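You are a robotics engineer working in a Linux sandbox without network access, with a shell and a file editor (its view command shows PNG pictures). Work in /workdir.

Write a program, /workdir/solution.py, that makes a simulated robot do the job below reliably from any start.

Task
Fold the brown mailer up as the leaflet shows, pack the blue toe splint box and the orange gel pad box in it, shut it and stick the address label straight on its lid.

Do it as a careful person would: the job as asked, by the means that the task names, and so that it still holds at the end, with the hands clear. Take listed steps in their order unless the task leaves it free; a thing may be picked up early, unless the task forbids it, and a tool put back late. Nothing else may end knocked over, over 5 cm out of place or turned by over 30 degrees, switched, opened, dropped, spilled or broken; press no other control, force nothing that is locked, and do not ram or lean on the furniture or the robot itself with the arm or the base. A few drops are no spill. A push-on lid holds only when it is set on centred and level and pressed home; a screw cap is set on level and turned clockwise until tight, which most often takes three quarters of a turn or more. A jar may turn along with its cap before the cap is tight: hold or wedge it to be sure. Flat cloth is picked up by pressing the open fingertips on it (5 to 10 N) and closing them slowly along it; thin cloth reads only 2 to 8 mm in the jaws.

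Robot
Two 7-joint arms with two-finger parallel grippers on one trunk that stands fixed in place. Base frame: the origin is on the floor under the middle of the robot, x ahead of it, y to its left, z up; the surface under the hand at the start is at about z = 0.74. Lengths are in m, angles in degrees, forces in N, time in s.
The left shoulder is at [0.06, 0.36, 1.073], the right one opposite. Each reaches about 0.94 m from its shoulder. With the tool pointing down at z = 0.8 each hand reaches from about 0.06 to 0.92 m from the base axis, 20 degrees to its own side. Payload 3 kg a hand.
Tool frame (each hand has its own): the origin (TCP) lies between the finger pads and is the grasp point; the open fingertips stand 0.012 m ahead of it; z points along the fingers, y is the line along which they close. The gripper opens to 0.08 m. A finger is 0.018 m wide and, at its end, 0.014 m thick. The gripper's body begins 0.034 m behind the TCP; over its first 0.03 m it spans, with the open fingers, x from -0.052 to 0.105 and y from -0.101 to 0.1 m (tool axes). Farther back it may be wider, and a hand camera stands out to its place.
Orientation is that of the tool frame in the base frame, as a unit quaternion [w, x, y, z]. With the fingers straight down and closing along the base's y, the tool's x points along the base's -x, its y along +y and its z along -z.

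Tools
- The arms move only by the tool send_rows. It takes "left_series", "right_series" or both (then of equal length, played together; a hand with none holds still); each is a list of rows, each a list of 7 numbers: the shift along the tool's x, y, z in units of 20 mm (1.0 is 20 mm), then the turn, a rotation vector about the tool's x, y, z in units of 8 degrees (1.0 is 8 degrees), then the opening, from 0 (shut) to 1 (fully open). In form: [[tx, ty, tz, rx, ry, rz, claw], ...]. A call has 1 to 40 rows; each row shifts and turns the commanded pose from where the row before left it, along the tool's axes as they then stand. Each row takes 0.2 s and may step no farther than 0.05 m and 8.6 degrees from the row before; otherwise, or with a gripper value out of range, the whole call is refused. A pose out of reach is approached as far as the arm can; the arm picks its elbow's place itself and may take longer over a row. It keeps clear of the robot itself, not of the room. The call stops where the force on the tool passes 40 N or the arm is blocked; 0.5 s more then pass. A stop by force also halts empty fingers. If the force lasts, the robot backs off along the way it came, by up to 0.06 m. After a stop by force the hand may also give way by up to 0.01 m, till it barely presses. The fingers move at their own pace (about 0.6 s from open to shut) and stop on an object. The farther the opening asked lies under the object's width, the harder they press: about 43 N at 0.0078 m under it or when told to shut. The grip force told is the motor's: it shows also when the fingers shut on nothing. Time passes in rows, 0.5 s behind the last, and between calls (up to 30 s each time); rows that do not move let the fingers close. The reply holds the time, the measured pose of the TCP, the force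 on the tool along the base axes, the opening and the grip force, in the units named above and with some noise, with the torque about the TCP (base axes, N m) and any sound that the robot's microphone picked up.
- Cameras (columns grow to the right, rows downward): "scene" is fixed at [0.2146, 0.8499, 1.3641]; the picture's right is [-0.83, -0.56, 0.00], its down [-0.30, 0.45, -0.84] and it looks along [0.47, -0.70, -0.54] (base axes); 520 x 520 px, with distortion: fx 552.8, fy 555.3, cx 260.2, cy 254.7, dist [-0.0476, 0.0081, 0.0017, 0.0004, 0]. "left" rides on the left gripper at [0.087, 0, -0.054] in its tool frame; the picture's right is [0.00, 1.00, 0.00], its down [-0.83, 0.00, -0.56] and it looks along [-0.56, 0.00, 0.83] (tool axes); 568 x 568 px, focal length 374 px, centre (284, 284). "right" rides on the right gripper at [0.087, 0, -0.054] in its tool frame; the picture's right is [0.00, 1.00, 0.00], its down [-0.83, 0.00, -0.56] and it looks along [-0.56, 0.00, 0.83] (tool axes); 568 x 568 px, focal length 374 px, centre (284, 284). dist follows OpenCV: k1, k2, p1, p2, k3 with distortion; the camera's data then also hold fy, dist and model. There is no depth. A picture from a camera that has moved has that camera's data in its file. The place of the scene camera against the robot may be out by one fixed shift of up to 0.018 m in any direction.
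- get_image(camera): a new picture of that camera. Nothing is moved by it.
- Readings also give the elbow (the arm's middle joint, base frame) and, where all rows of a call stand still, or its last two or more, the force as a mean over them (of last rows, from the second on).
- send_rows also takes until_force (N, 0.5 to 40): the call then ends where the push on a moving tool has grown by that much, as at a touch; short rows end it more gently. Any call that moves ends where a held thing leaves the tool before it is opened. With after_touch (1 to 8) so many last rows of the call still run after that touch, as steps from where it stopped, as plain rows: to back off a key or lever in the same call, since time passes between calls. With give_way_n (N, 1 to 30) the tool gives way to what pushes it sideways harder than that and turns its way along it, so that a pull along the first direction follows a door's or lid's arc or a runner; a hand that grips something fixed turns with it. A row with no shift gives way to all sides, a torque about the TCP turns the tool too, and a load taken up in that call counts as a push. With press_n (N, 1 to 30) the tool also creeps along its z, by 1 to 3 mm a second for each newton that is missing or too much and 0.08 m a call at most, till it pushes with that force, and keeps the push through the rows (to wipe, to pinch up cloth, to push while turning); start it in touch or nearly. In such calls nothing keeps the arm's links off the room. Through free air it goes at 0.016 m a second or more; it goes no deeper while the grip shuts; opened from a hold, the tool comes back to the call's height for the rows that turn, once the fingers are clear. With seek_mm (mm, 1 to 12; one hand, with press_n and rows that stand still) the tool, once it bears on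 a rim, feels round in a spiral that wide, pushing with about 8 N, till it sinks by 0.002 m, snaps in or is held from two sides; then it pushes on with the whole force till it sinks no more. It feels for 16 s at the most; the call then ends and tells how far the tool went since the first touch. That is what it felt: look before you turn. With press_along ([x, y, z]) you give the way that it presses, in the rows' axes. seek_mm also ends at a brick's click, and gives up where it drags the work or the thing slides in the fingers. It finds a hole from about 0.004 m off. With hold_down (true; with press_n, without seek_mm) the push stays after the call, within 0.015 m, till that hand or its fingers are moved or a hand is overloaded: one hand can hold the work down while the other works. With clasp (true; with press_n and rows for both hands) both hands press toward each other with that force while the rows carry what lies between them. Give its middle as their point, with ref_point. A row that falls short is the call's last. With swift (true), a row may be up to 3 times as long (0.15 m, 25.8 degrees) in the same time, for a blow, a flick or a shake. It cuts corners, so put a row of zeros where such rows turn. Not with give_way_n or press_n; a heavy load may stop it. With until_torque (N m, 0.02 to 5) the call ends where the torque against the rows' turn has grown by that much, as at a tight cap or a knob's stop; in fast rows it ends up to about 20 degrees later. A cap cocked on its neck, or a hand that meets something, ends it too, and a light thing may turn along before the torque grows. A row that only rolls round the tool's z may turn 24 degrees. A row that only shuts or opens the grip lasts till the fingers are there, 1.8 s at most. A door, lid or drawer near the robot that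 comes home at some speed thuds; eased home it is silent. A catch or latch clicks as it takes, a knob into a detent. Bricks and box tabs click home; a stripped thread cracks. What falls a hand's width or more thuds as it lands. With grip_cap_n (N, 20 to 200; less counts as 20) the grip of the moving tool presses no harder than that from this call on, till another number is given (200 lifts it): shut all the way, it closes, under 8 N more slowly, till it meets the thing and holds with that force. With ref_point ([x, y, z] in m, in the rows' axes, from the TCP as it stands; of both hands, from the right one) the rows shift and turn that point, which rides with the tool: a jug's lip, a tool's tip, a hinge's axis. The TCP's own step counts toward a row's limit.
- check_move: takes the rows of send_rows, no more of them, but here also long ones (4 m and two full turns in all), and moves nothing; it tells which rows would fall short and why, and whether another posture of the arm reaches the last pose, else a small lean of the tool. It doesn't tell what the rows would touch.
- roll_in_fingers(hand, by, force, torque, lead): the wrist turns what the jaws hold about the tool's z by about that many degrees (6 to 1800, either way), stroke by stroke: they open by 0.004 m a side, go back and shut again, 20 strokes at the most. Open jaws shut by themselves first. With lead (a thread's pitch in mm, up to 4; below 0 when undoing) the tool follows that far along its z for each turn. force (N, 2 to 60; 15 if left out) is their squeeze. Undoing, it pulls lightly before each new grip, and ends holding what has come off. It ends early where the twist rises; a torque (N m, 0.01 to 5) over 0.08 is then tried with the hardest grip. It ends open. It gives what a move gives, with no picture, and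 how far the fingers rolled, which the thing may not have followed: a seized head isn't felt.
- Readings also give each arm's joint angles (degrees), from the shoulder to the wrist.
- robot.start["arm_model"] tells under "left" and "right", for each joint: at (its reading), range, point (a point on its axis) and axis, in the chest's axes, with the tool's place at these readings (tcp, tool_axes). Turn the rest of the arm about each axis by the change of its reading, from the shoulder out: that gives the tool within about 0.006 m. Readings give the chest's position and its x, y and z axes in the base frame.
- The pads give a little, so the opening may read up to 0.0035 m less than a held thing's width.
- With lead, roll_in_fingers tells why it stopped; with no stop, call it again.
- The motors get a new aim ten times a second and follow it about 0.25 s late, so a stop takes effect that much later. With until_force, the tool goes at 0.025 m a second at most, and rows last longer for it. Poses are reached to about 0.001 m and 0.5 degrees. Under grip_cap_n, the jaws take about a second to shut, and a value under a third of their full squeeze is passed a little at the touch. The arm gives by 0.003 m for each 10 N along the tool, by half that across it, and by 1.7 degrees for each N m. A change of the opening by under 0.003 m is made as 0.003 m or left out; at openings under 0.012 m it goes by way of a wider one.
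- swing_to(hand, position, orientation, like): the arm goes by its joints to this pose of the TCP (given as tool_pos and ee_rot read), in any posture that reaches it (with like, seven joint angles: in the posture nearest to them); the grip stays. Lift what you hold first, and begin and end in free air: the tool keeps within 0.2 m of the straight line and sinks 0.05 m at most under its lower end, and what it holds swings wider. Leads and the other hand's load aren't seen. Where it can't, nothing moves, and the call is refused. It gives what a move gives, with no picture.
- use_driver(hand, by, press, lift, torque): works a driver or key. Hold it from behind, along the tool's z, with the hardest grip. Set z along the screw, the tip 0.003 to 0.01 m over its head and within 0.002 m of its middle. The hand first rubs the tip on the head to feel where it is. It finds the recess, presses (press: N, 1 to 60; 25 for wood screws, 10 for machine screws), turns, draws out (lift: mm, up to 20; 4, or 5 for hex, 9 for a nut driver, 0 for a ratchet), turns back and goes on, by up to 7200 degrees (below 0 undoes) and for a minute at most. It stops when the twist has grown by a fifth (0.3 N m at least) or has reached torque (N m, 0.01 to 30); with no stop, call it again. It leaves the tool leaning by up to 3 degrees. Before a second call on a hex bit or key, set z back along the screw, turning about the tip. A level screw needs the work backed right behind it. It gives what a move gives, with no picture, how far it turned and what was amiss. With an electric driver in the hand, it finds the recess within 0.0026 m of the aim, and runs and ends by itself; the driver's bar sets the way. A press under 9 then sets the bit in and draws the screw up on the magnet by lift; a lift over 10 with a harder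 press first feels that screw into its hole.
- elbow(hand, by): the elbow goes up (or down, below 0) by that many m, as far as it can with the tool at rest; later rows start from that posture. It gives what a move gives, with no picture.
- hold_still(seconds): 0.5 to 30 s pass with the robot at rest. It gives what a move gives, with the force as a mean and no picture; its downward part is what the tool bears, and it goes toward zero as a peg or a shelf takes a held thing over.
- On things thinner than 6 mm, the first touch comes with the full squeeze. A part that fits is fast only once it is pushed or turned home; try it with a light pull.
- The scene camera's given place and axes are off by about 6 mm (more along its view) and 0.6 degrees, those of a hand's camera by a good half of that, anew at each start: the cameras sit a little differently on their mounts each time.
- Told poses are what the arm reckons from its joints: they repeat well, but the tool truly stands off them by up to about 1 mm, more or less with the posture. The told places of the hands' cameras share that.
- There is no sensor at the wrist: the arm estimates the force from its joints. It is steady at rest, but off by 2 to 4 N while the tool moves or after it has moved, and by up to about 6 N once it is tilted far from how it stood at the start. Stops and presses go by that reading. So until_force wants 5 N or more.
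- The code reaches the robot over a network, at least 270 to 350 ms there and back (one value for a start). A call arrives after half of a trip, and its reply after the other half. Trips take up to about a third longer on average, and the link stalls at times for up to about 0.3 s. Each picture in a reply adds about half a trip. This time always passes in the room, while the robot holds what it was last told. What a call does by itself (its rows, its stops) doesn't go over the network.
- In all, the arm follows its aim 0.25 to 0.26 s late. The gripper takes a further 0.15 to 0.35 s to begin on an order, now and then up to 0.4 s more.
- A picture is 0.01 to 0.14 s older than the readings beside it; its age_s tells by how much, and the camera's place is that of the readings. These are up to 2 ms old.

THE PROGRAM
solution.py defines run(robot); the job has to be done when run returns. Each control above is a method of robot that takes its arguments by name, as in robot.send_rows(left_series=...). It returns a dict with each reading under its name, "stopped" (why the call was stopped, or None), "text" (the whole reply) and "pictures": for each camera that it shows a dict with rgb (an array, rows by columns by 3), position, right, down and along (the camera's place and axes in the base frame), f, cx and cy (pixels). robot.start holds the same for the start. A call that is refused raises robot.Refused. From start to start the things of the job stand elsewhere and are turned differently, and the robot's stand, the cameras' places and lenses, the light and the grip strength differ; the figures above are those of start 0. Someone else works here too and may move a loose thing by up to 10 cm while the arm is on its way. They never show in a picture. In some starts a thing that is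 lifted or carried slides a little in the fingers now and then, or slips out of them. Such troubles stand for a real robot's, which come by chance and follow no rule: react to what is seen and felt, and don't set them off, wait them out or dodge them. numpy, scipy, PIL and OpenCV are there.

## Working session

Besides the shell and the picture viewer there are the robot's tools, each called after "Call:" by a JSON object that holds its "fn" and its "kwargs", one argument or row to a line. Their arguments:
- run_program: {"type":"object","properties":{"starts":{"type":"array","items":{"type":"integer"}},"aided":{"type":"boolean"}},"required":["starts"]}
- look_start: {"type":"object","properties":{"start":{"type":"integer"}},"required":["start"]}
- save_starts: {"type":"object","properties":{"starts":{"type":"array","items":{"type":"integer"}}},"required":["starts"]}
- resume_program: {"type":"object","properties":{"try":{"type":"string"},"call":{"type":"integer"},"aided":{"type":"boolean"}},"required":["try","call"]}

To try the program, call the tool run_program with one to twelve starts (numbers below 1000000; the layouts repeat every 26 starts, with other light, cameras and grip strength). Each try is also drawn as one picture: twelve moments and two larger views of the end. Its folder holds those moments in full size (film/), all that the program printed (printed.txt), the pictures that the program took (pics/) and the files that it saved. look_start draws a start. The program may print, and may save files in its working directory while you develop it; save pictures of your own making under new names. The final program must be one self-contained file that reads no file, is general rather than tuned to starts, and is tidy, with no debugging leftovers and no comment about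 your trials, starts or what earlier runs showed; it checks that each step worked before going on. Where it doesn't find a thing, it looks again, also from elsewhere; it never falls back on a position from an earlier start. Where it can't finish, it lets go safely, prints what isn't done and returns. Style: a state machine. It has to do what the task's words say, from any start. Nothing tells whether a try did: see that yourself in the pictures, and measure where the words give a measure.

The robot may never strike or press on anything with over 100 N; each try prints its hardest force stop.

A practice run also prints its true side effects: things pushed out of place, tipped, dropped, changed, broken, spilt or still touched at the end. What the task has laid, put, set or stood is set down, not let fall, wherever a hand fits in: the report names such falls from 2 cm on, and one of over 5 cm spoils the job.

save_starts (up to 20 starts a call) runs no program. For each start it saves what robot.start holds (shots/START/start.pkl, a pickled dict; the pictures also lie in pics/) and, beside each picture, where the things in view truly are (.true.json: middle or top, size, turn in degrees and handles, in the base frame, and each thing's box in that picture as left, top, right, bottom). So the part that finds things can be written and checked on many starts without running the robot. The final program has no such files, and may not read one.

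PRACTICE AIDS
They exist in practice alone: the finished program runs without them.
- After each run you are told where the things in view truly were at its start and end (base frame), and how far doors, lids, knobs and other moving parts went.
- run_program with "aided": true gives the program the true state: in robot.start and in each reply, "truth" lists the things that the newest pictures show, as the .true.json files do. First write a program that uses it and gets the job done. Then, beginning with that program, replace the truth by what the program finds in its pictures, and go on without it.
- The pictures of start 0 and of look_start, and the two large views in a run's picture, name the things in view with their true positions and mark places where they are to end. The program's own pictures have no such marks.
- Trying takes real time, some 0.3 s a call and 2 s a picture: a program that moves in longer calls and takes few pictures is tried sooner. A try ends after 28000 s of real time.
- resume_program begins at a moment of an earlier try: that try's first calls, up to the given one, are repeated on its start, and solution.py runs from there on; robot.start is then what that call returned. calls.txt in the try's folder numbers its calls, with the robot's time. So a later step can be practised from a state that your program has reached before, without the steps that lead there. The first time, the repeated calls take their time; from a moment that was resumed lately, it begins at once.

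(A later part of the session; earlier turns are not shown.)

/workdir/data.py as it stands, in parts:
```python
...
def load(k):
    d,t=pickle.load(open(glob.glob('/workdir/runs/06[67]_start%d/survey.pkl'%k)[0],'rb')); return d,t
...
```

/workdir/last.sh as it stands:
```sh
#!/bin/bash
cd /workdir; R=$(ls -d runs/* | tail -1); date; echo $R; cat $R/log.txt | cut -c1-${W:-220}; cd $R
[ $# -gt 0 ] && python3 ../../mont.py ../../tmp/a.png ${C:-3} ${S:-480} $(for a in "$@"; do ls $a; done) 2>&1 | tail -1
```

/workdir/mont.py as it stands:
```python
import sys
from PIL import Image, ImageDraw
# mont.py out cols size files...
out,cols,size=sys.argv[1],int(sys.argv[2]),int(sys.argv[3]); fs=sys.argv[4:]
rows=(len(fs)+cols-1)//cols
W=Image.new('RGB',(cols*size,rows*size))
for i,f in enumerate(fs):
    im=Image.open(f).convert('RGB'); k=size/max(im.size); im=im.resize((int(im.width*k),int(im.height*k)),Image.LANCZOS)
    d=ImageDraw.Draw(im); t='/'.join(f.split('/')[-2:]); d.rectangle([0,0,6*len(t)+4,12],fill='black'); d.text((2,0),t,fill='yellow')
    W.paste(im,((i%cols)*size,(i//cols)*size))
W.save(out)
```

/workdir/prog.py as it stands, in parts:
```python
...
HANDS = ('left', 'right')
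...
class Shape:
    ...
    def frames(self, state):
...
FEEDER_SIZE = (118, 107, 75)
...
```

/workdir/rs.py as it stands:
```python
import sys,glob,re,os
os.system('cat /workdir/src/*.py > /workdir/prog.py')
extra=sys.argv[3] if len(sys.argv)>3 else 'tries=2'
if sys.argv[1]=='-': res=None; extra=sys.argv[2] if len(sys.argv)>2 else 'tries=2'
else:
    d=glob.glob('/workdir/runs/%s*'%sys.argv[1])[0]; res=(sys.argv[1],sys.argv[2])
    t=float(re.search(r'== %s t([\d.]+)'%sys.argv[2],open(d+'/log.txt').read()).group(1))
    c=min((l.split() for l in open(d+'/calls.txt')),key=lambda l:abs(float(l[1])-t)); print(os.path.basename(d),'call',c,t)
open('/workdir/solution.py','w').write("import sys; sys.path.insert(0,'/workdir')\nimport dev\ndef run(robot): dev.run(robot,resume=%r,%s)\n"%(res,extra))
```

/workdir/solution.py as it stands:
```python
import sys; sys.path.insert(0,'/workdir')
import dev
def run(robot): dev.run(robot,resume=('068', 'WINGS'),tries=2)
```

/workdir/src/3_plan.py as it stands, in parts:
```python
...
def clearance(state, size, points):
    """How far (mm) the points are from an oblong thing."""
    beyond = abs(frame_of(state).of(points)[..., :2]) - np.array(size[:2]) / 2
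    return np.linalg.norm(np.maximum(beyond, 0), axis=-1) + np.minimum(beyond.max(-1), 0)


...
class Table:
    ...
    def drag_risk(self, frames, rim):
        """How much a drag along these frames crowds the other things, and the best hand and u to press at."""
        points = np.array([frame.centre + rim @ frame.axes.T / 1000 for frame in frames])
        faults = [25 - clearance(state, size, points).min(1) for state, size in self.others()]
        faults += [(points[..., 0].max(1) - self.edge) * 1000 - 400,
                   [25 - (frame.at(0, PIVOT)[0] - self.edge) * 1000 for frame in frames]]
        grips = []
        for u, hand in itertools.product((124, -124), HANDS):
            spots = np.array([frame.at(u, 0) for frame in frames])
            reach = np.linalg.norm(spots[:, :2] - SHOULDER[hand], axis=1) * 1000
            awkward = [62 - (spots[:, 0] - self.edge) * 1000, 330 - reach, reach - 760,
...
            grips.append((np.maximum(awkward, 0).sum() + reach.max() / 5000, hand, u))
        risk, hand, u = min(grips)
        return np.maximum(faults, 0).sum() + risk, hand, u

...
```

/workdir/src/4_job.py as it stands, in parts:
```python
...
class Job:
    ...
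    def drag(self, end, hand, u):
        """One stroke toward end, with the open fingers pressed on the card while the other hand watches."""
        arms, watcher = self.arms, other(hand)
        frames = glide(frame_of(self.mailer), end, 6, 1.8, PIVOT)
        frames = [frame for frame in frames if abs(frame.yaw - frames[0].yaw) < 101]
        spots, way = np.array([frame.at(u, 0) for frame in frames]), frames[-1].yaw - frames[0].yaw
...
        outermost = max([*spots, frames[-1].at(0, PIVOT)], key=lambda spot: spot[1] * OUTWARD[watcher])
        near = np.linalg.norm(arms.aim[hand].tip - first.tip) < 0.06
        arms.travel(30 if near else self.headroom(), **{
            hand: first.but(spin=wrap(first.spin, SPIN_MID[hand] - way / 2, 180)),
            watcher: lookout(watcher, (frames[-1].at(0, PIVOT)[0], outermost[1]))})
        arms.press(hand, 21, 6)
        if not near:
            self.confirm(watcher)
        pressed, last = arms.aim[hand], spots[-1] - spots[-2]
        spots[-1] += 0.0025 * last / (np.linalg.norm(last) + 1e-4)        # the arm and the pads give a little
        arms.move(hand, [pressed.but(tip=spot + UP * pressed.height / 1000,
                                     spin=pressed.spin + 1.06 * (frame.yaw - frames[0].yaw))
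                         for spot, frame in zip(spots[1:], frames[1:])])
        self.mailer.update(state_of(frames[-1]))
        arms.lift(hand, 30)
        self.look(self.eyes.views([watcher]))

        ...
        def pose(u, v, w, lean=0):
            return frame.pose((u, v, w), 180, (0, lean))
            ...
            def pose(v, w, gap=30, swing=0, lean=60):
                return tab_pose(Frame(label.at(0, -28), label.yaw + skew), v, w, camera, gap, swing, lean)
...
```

```bash
cd /workdir && python3 - <<'E'
s=open('src/4_job.py').read()
s=s.replace("SPIN_MID[hand] - way / 2, 180 if 'back' in self.mailer else 90))","SPIN_MID[hand] - way / 2, 180))")
s=s.replace("first = frames[0].pose((u, 0, 9), 90, gap=78)","first = frames[0].pose((u, 0, 9), 90 if 'back' in self.mailer else 0, gap=78)")
open('src/4_job.py','w').write(s)
s=open('src/3_plan.py').read()
s=s.replace("itertools.product((0, 124, -124), HANDS)","itertools.product((124, -124), HANDS)")
s=s.replace("80 - clearance(self.things['feeder'], FEEDER_SIZE, spots) + 45]","125 - clearance(self.things['feeder'], FEEDER_SIZE, spots)]")
s=s.replace(".sum() + abs(u) / 1000 + reach.max() / 5000",".sum() + reach.max() / 5000")
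open('src/3_plan.py','w').write(s)
E
python3 rs.py 068 WINGS; python3 mock.py 0 0 1 2 3 4 5 6 7 8 9 10 11 12 2>&1 | grep -v "^The mailer is packed" | sed 's/{.*}//' | cut -c1-230
```

```text
068_start9 call ['25', '43.3', 's', 'send_rows'] 43.3
0 lane 0.10 t 764 pics 47  l124>(155 0)+10 c23 r34 0.3s | l124>(32 0)-90 c71 r0 0.0s
1 lane 0.10 t 768 pics 47  l-124>(85 108)+0 c101 r152 0.3s | l-124>(155 0)-107 c104 r0 0.0s | l124>(155 0)-7 c104 r0 0.0s | l124>(32 0)-90 c97 r0 0.0s
2 lane 0.10 t 779 pics 48  l-124>(155 0)-165 c93 r6 0.0s | l-124>(155 0)-64 c102 r0 0.0s | l124>(32 0)-90 c74 r0 0.0s
3 lane 0.10 t 809 pics 53  r124>(87 -108)+45 c94 r29 0.3s | l124>(155 0)+105 c93 r0 0.0s | l124>(155 0)+5 c93 r0 0.0s | l124>(32 0)-90 c87 r0 0.0s
4 lane 0.10 t 816 pics 53  r124>(75 -103)+51 c61 r12 0.3s | l124>(155 0)+120 c87 r0 0.0s | l124>(155 0)+20 c87 r0 0.0s | l124>(32 0)-90 c82 r0 0.0s
5 lane 0.10 t 800 pics 52  l-124>(155 0)-144 c57 r0 0.0s | l124>(155 0)-44 c88 r0 0.0s | l124>(32 0)-90 c74 r0 0.0s
6 lane 0.10 t 781 pics 50  l124>(155 0)-5 c55 r71 0.3s | l124>(32 0)-90 c88 r0 0.0s
7 lane 0.11 t 807 pics 52  r124>(93 -110)+0 c89 r173 0.3s | l124>(155 0)+98 c74 r0 0.0s | l124>(32 0)-90 c79 r0 0.0s
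8 lane 0.10 t 799 pics 52  l-124>(155 0)-103 c41 r0 0.0s | l124>(155 0)-4 c94 r0 0.0s | l124>(32 0)-90 c69 r0 0.0s
9 lane 0.10 t 797 pics 49  l124>(51 52)+0 c55 r29 0.3s | l124>(155 0)+171 c68 r0 0.0s | l124>(155 0)+71 c83 r0 0.0s | l124>(32 0)-90 c83 r0 0.0s
10 lane 0.14 t 807 pics 51  l124>(155 0)+175 c31 r0 0.0s | l124>(155 0)+75 c60 r0 0.0s | l124>(32 0)-90 c61 r0 0.0s
11 lane 0.10 t 759 pics 47  l124>(155 0)+3 c84 r0 0.0s | l124>(32 0)-90 c82 r0 0.0s
12 lane 0.10 t 800 pics 52  r124>(89 -49)+44 c64 r199 0.3s | l124>(155 0)+102 c97 r0 0.0s | l124>(32 0)-88 c74 r0 0.0s
```

Call:
{"fn": "resume_program", "kwargs": {
  "try": "068_start9",
  "call": 25,
  "aided": true
}}

```text
start 9: the program ran to its end; ended at 178 s after 64 calls; force stops 0; side effects: none; picture: runs/072_start9/film.png
truly, at the start (base frame, m): brown mailer middle [0.536, 0.162, 0.741], turned -81.0 degrees; blue toe splint box middle [0.604, 0.457, 0.749], turned 46.0 degrees; brown mailer inside top [0.54, 0.163, 0.743], turned -81.0 degrees; orange gel pad box middle [0.804, 0.395, 0.748], turned 15.0 degrees; address label middle [0.719, -0.194, 0.815], turned -58.0 degrees; brown mailer left inner wall middle [0.507, 0.351, 0.741], turned to 0.0 degrees (shut 90.0, open 0.0); brown mailer left wall top middle [0.512, 0.318, 0.741], turned to 0.0 degrees (shut 90.0, open 0.0); brown mailer left outer wall middle [0.517, 0.285, 0.741], turned to -0.0 degrees (shut 90.0, open 0.0); brown mailer left back ear middle [0.603, 0.289, 0.741], turned to 0.0 degrees (shut 90.0, open 0.0); brown mailer left front ear middle [0.434, 0.263, 0.741], turned to -0.0 degrees (shut 90.0, open 0.0); brown mailer right inner wall middle [0.565, -0.027, 0.741], turned to 0.0 degrees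 (shut 90.0, open 0.0); brown mailer right wall top middle [0.56, 0.006, 0.741], turned to 0.0 degrees (shut 90.0, open 0.0); brown mailer right outer wall middle [0.555, 0.04, 0.741], turned to -0.0 degrees (shut 90.0, open 0.0); brown mailer right back ear middle [0.638, 0.062, 0.741], turned to 0.0 degrees (shut 90.0, open 0.0); brown mailer left lid wing middle [0.691, 0.292, 0.741], turned to 0.0 degrees (shut 90.0, open 0.0); label feeder middle [0.755, -0.172, 0.777], turned -58.0 degrees
truly, at the end (base frame, m): brown mailer middle [0.557, 0.101, 0.742], turned 90.0 degrees; blue toe splint box middle [0.616, 0.461, 0.749], turned 180.0 degrees; brown mailer inside top [0.553, 0.101, 0.743], turned 90.0 degrees; orange gel pad box middle [0.804, 0.395, 0.748], turned 15.0 degrees; address label middle [0.719, -0.194, 0.815], turned -58.0 degrees; brown mailer left lid wing middle [0.384, 0.004, 0.758], turned to 48.7 degrees (shut 90.0, open 0.0); brown mailer left back ear middle [0.472, -0.014, 0.742], turned to 0.0 degrees (shut 90.0, open 0.0); brown mailer lid middle [0.385, 0.1, 0.741], turned to -0.0 degrees (shut 90.0, open 0.0); brown mailer tuck flap middle [0.303, 0.1, 0.741], turned to -0.0 degrees (shut 90.0, open 0.0); brown mailer right lid wing middle [0.384, 0.184, 0.764], turned to 86.2 degrees (shut 90.0, open 0.0); brown mailer back wall middle [0.47, 0.101, 0.742], turned to -0.0 degrees (shut 90.0, open 0.0); brown mailer right back ear middle [0.471, 0.216, 0.742], turned to 0.0 degrees (shut 90.0, open 0.0); brown mailer left outer wall middle [0.558, -0.023, 0.742], turned to 0.0 degrees (shut 90.0, open 0.0); brown mailer left wall top middle [0.558, -0.057, 0.742], turned to 0.0 degrees (shut 90.0, open 0.0); brown mailer left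 inner wall middle [0.558, -0.09, 0.742], turned to 0.0 degrees (shut 90.0, open 0.0); brown mailer right outer wall middle [0.557, 0.225, 0.742], turned to 0.0 degrees (shut 90.0, open 0.0)
truly, parts that move: brown mailer left inner wall turns from 90 (shut) to 0 (open) degrees: 0 at the start, 0 to 0 on the way, 0 at the end; brown mailer left wall top turns from 90 (shut) to 0 (open) degrees: 0 at the start, 0 to 0 on the way, 0 at the end; brown mailer left outer wall turns from 90 (shut) to 0 (open) degrees: -0 at the start, -0 to -0 on the way, 0 at the end; brown mailer left back ear turns from 90 (shut) to 0 (open) degrees: 0 at the start, 0 to 0 on the way, 0 at the end; brown mailer left front ear turns from 90 (shut) to 0 (open) degrees: -0 at the start, -0 to -0 on the way, 0 at the end; brown mailer right inner wall turns from 90 (shut) to 0 (open) degrees: 0 at the start, 0 to 0 on the way, 0 at the end; brown mailer right wall top turns from 90 (shut) to 0 (open) degrees: 0 at the start, 0 to 0.3 on the way, 0.2 at the end; brown mailer right outer wall turns from 90 (shut) to 0 (open) degrees: -0 at the start, -0 to -0 on the way, 0 at the end
Could not crease the wings of the lid: a pose was out of reach.
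The right hand is not clear: a pose was out of reach.
Could not crease the wings of the lid: a pose was out of reach.
The right hand is not clear: a pose was out of reach.
Not done: crease the wings of the lid; crease the tuck flap; raise the back wall; raise the front wall; fold the left ears in; fold the right ears in; roll the right wall in; roll the left wall in; pack the toe splint box; pack the gel pad box; shut the lid; stick the label on.
```

```bash
cd /workdir && ./last.sh
```

```text
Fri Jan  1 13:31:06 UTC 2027
runs/072_start9
resumed 43.3 43.3
== WINGS t43.3 real 0 
  50 track r1 q0.94 0.1s (538 162 -81.1) e(1.0 -0.3 -0.1)
  56 track r2 q0.98 0.1s (468 153 -83.4) e(1.6 0.5 -0.4)
  75 track r3 q0.99 0.1s (529 58 8.4) e(1.1 0.1 0.4)
  96 track r4 q0.93 0.1s (580 98 90.2) e(1.4 -0.6 0.2)
  104 track r5 q1.00 0.1s (562 100 91.0) e(1.4 -0.2 0.0)
  110 track l6 q0.99 0.1s (563 100 91.1) e(1.6 -0.6 0.1)
  136 track l7,r8 q1.00 0.1s (563 100 91.4) e(1.3 -0.6 -0.6) Rwing 85/86
  143 track r9 q0.98 0.1s (564 100 91.3) e(1.6 -0.9 -0.7)
  146 track r10 q1.00 0.1s (558 99 90.3) e(1.5 -0.7 0.3)
  151 track r11 q1.00 0.1s (558 100 90.3) e(1.4 -0.5 0.3)
  162 TEXT right hand out of reach, approached as far as the arm can: row 15 (row 15: the arm would meet the other arm; short by 0.005 m and 0.0 degrees)
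162 PRINT Could not crease the wings of the lid: a pose was out of reach.
  167 TEXT right hand out of reach, approached as far as the arm can: row 11 (row 11: joint 6, 7 at its end (1 is at the shoulder); short by 0.013 m and 3.0 degrees)
167 PRINT The right hand is not clear: a pose was out of reach.
== WINGS1 t172.4 real 168 
  174 TEXT right hand out of reach, approached as far as the arm can: row 1 (row 1: joint 6, 7 at its end (1 is at the shoulder); short by 0.02 m and 1.0 degrees)
174 PRINT Could not crease the wings of the lid: a pose was out of reach.
  178 TEXT right hand out of reach, approached as far as the arm can: row 2 (row 2: joint 5, 6, 7 at its end (1 is at the shoulder); short by 0.012 m and 1.0 degrees)
178 PRINT The right hand is not clear: a pose was out of reach.
178 PRINT Not done: crease the wings of the lid; crease the tuck flap; raise the back wall; raise the front wall; fold the left ears in; fold the right ears in; roll the right wall in; roll the left wall in; pack the toe
END t178.3 real 172 front=0 back=-0 lid=-0 tuck=-0 Rfear=0 Rbear=0 Rwing=86 Router=0 Rtop=0 Rinner=0 Lfear=0 Lbear=0 Lwing=49 Louter=0 Ltop=0 Linner=0
```

```bash
cd /workdir && sed -n '/143 track/,$p' runs/072_start9/trace.txt | grep -v '##' | cut -c1-160; python3 - <<'E'
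import pickle,prog
j,*_=pickle.load(open('runs/072_start9/snap/WINGS1.pkl','rb')); r=j.arms.reply
for h in prog.HANDS: print(h,r[h+'_joint angles'],r[h+'_elbow'],r[h+'_tool_pos'],j.arms.aim[h].spin,j.arms.aim[h].lean)
E
```

```text
 144.6  L2 (122 0 3) F(2 -7 18) g79.4 M(559 100 90 t0)
 145.9  L2 (124 2 25) F(-0 -2 1) g79.9 M(557 100 90 t0)
 149.7  L11 (30 113 12) F(1 -2 2) g44.4 R11 (-221 51 269) F(1 1 1) g80.1
 151.2  L3 (30 113 5) F(1 3 22) g44.0
 154.6  L10 (30 113 5) F(0 3 22) g44.0 R10 (-150 192 11) F(-1 0 -1) g0.0
 156.9  L7 (30 113 5) F(1 3 22) g44.0 R7 (-149 192 -21) F(2 -0 -0) g0.0
 158.1  L2 (31 112 5) F(4 2 21) g44.2 R2 (-134 193 -15) F(-7 1 -0) g0.0 M(558 100 90 t0)
 162.5  L21 (31 112 5) F(3 2 22) g44.2 R21 (-88 192 42) F(1 1 -0) g0.0 Lwing=93
 163.9  R1 (-89 193 43) F(1 0 -0) g29.9
 166.9  R15 (-114 194 141) F(1 0 0) g29.9 Lwing=49
 168.0  L1 (31 112 5) F(3 2 21) g44.2
 172.4  L18 (47 113 193) F(-1 -0 1) g44.4 M(557 101 90 t0)
 173.5  L9 (47 113 218) F(-0 -1 2) g44.4 R9 (-115 194 149) F(1 2 0) g29.9
 174.6  L1 (47 113 218) F(-0 -1 2) g44.4
 175.9  L2 (47 113 218) F(-1 -1 1) g44.4
 177.0  R1 (-114 194 149) F(1 1 0) g29.9
 178.3  R8 (-117 195 157) F(1 1 -1) g29.9
left [15.4, -6.9, 13.8, 147.4, 3.2, 39.0, -63.1] [0.0949, 0.33, 1.396] [0.4453, 0.1456, 0.9445] -90.24502790672989 [0. 0.]
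right [4.1, 27.7, 47.5, 118.2, 160.5, -32.8, -208.4] [0.2511, -0.2851, 1.3271] [0.3657, -0.0185, 0.8924] 90.24502790672989 [ -0.29442655 -14.30088383]
```

```bash
cd /workdir && ls && wc -l src/*.py && cat src/1_motion.py
```

```text
__pycache__
core.py
d1.py
d2.py
d3.py
d4.py
d5.py
d6.py
d7.py
d8.py
data.py
dev.py
geom.py
last.sh
lib.py
mock.py
mont.py
ops.py
pics
prog.py
rect.py
rs.py
runs
shots
solution.py
src
start0
tmp
v1.py
v2.py
v3.py
v4.py
v5.py
v6.py
v7.py
v8.py
vis.py
  268 src/1_motion.py
  380 src/2_vision.py
  203 src/3_plan.py
  606 src/4_job.py
 1457 total
"""Folds a roll-end mailer, packs two small boxes in it, shuts it and labels its lid.

Places in the base frame are in m. Places in the frame of a thing (u, v, w) are in mm;
the mailer's u runs along its front wall, its v toward the lid and its w up from the table.
A flat flap can only be lifted where it overhangs the table, so the mailer is turned from
step to step to bring the next flap over the front edge.
"""
import itertools
from enum import Enum

import cv2
import numpy as np
from scipy.ndimage import map_coordinates
from scipy.optimize import least_squares
from scipy.spatial.transform import Rotation

TABLE = 0.74
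HANDS = ('left', 'right')
OUTWARD = {'left': 1, 'right': -1}
SHOULDER = {'left': np.array([0.06, 0.36]), 'right': np.array([0.06, -0.36])}
SPIN_MID = {'left': -60, 'right': 60}       # middle of the range in which each wrist turns
UP = np.array([0, 0, 1.0])


class Setback(Exception):
    """A step did not work out and is to be tried again."""


class OutOfReach(Setback):
    """The arm could not take a pose."""


# ---------------------------------------------------------------- geometry

def turn(degrees):
    return Rotation.from_rotvec(np.radians(degrees)).as_matrix()


def wrap(angle, middle=0, period=360):
    return (angle - middle + period / 2) % period - period / 2 + middle


def ray(angle):
    return np.array([np.cos(np.radians(angle)), np.sin(np.radians(angle))])


def oblong(u0, u1, v0, v1):
    return [(u0, v0), (u1, v0), (u1, v1), (u0, v1)]


class Pose:
    """A hand: the point between its fingertips, its spin about the vertical (0 with the camera
    toward the robot), its lean (degrees toward x and y) and the gap of its fingers (mm)."""

    def __init__(self, tip, spin, lean=(0, 0), gap=0):
        self.tip, self.spin, self.lean, self.gap = np.array(tip, float), spin, np.array(lean, float), gap
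        self.axes = turn([-lean[1], lean[0], 0]) @ turn([0, 0, spin]) @ np.diag([-1.0, 1, -1])
        self.tcp = self.tip - 0.012 * self.axes[:, 2]

    def but(self, **changes):
        return Pose(**{'tip': self.tip, 'spin': self.spin, 'lean': self.lean, 'gap': self.gap, **changes})

    def raised(self, mm):
        return self.but(tip=self.tip + UP * mm / 1000)

    def backed(self, mm):
        return self.but(tip=self.tip - self.axes[:, 2] * mm / 1000)

    def points(self, mm):
        return self.tcp + np.asarray(mm) @ self.axes.T / 1000

    @property
    def height(self):
        return (self.tip[2] - TABLE) * 1000


def between(a, b, step=30, swing=8):
    """Poses from a (left out) to b, at most step mm and swing degrees apart."""
    angle = np.hypot(b.spin - a.spin, np.linalg.norm(b.lean - a.lean))
    count = max(1, int(np.ceil(max(np.linalg.norm(b.tip - a.tip) * 1000 / step, angle / swing))))
    return [Pose(a.tip + (b.tip - a.tip) * k, a.spin + (b.spin - a.spin) * k,
                 a.lean + (b.lean - a.lean) * k, a.gap + (b.gap - a.gap) * k)
            for k in np.arange(1, count + 1) / count]


def arc(pose_at, start, end, step=8):
    return [pose_at(a) for a in np.linspace(start, end, max(1, int(np.ceil(abs(end - start) / step))) + 1)[1:]]


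class Frame:
    """The frame of a thing on the table; with side -1 its u is mirrored."""

    def __init__(self, centre, yaw, side=1):
        self.centre, self.yaw, self.side = np.array([centre[0], centre[1], TABLE]), yaw, side
        self.axes = turn([0, 0, yaw]) @ np.diag([side, 1.0, 1])

    def at(self, u, v, w=0):
        return self.centre + self.axes @ np.array([u, v, w]) / 1000

    def of(self, point):
        return (point - self.centre) @ self.axes * 1000

    def sided(self, side):
        return Frame(self.centre, self.yaw, side)

    def pose(self, tip, camera, lean=(0, 0), gap=0, contact=(0, 0, 0)):
        """camera: the direction in which the hand's camera stands out;
        contact: the point of the fingers (tool axes, from their tips) that is put at tip."""
        x = self.axes[:2, :2] @ ray(camera)
        pose = Pose(self.at(*tip), np.degrees(np.arctan2(-x[1], -x[0])), self.axes[:2, :2] @ np.array(lean, float), gap)
        return pose.but(tip=pose.tip - pose.axes @ (np.array(contact) * [1, self.side, 1]) / 1000)

    def shifted(self, pose, u=0, v=0, w=0):
        return pose.but(tip=pose.tip + self.at(u, v, w) - self.centre)


# The hand as balls (x, y, z, radius in tool axes): body, camera, cable block, wrist and fingers.
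HAND_BALLS = np.array([(0, y, z, 30) for y in range(-81, 82, 27) for z in (-56, -82)]
                      + [(95, 0, -66, 26), (55, 0, -83, 16), (-41, 0, -63, 26), (0, 58, -132, 38)]
                      + [(0, 0, z, 50) for z in range(-260, -129, 43)] + [(0, 0, -12, 26)], float)


def hand_gap(a, b):
    apart = np.linalg.norm(a.points(HAND_BALLS[:, :3])[:, None] - b.points(HAND_BALLS[:, :3]), axis=2) * 1000
    return (apart - HAND_BALLS[:, 3, None] - HAND_BALLS[:, 3]).min()


# ---------------------------------------------------------------- motion

class Arms:
    """Moves the hands along lists of poses and keeps track of where they were sent."""

    def __init__(self, robot):
        self.robot, self.reply = robot, robot.start
        self.bearing = set()        # hands that press on the work and must keep their aim
        self.heard = ''
        self.aim = {}
        for hand in HANDS:
            self.aim[hand] = self.measured(hand)

    def measured(self, hand):
        w, x, y, z = self.reply[hand + '_ee_rot']
        axes = Rotation.from_quat([x, y, z, w]).as_matrix()
        back = -axes[:, 2]
        tilt = max(np.hypot(back[0], back[1]), 1e-9)
        lean = back[:2] / tilt * np.degrees(np.arctan2(tilt, back[2]))
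        camera = turn([lean[1], -lean[0], 0]) @ axes[:, 0]
        aim = self.aim.get(hand)
        spin = wrap(np.degrees(np.arctan2(-camera[1], -camera[0])), aim.spin if aim else SPIN_MID[hand])
        return Pose(self.reply[hand + '_tool_pos'] - 0.012 * back, spin, lean, aim.gap if aim else self.opening(hand))

    def force(self, hand):
        return np.array(self.reply[hand + '_force'])

    def opening(self, hand):
        return self.reply[hand + '_opening'] * 1000

    def rows(self, hand, path):
        rows = []
        for a, b in zip([self.aim[hand]] + path, path):
            shift = a.axes.T @ (b.tcp - a.tcp) / 0.02
            swing = np.degrees(Rotation.from_matrix(a.axes.T @ b.axes).as_rotvec()) / 8
            rows.append([float(x) for x in (*shift, *swing, np.clip(b.gap / 80, 0, 1))])
        return rows

    def note(self, reply):
        self.reply = reply
        self.heard += str(reply.get('heard', ''))

    def send(self, paths, **options):
        """Plays the paths together. Returns False if until_force ended them early."""
        paths = {**{hand: [self.aim[hand]] for hand in self.bearing}, **paths}
        count = max(map(len, paths.values()))
        paths = {hand: path + path[-1:] * (count - len(path)) for hand, path in paths.items()}
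        while count:
            part = {hand: path[:40] for hand, path in paths.items()}
            self.note(self.robot.send_rows(**{h + '_series': self.rows(h, p) for h, p in part.items()}, **options))
            short, stopped = any('reach' in key for key in self.reply), self.reply['stopped']
            for hand in part:
                self.aim[hand] = part[hand][-1]
                if short or stopped:
                    self.aim[hand] = self.measured(hand)
            if short:
                raise OutOfReach('a pose was out of reach')
            if stopped and 'left the tool' in stopped:
                return self.send({h: self.rejoin(h, p) for h, p in paths.items()}, **options)
            if stopped and ('limit' in stopped or 'until_force' not in options):
                raise Setback('a hand was stopped: ' + stopped[:80])
            if stopped:
                return False
            paths = {hand: path[40:] for hand, path in paths.items()}
            count = max(0, count - 40)
        return True

    def rejoin(self, hand, path):
        """What is left of an interrupted path."""
        aim = self.aim[hand]
        nearest = int(np.argmin([np.linalg.norm(p.tip - aim.tip) + 1e-3 * abs(p.spin - aim.spin) for p in path]))
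        return between(aim, path[nearest], 10) + path[nearest + 1:]

    def path(self, hand, keys, step=30, swing=8):
        path = [self.aim[hand]]
        for key in keys if isinstance(keys, list) else [keys]:
            path += between(path[-1], key.but(spin=wrap(key.spin, path[-1].spin)), step, swing)
        return path[1:]

    def move(self, hand, keys, step=30, swing=8, **options):
        return self.send({hand: self.path(hand, keys, step, swing)}, **options)

    def routes(self, hand, goal, height):
        """Ways up to height, across and down: turning on the way, at its end, or at its start."""
        start, goal = self.aim[hand], goal.but(spin=wrap(goal.spin, SPIN_MID[hand]))
        a, b = (pose.raised(max(0, height - pose.height)) for pose in (start, goal))
        rise = between(start, a, 35) if a.height > start.height + 0.1 else []
        sink = between(b, goal, 25) if b.height > goal.height + 0.1 else []
        turning = [a.but(tip=b.tip), b.but(tip=a.tip)]
        return [rise + across + sink for across in
                [between(a, b, 40)] + [between(a, via, 40) + between(via, b, 40) for via in turning]]

    def travel(self, height, **goals):
        """Takes one hand or both to their goals by the quickest ways that keep them apart."""
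        self.bearing -= set(goals)
        ways = [self.routes(h, goals[h], height) if h in goals else [[self.aim[h]]] for h in HANDS]
        plans = []
        for left, right in itertools.product(*ways):
            plans += [(left, right), ([self.aim['left']] * len(right) + left, right),
                      (left, [self.aim['right']] * len(left) + right)][:3 if len(goals) == 2 else 1]
        enough = min(25, hand_gap(*self.aim.values()) - 2, hand_gap(ways[0][0][-1], ways[1][0][-1]) - 2)

        def merit(plan):
            count = max(map(len, plan))
            gap = min(hand_gap(*(path[min(i, len(path) - 1)] for path in plan)) for i in range(count))
            return min(gap, enough), -count
        self.send({hand: path for hand, path in zip(HANDS, max(plans, key=merit)) if hand in goals})

    def reaches(self, hand, path):
        rows = self.rows(hand, path[::-(-len(path) // 39)] + path[-1:])
        return 'every row is in reach' in self.robot.check_move(**{hand + '_series': rows})['text']

    def feel(self, hand, goal):
        """Goes slowly to a goal that should be free."""
        if not self.move(hand, goal, 5, until_force=12):
            raise Setback('the %s hand met something' % hand)

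    def press(self, hand, force, clearance):
        """Bears down on the surface that lies clearance mm under the fingertips; the arm gives 1 mm for 3 N."""
        idle = self.force(hand)[2]
        self.bearing.add(hand)
        self.move(hand, self.aim[hand].raised(-clearance - force / 3), 6)
        for _ in range(2):
            missing = force - (self.force(hand)[2] - idle)
            if abs(missing) < 3:
                break
            self.move(hand, self.aim[hand].raised(-missing / 3), 6)

    def lift(self, hand, mm):
        self.bearing.discard(hand)
        self.move(hand, [self.aim[hand].raised(12), self.aim[hand].raised(mm)], 20)
        actual = self.measured(hand)
        if np.linalg.norm(actual.tip - self.aim[hand].tip) > 0.0012:
            self.aim[hand] = actual

    def grip(self, hand, gap, **options):
        self.send({hand: [self.aim[hand].but(gap=gap)]}, **options)

    def wait(self, seconds):
        self.note(self.robot.hold_still(seconds=seconds))
```

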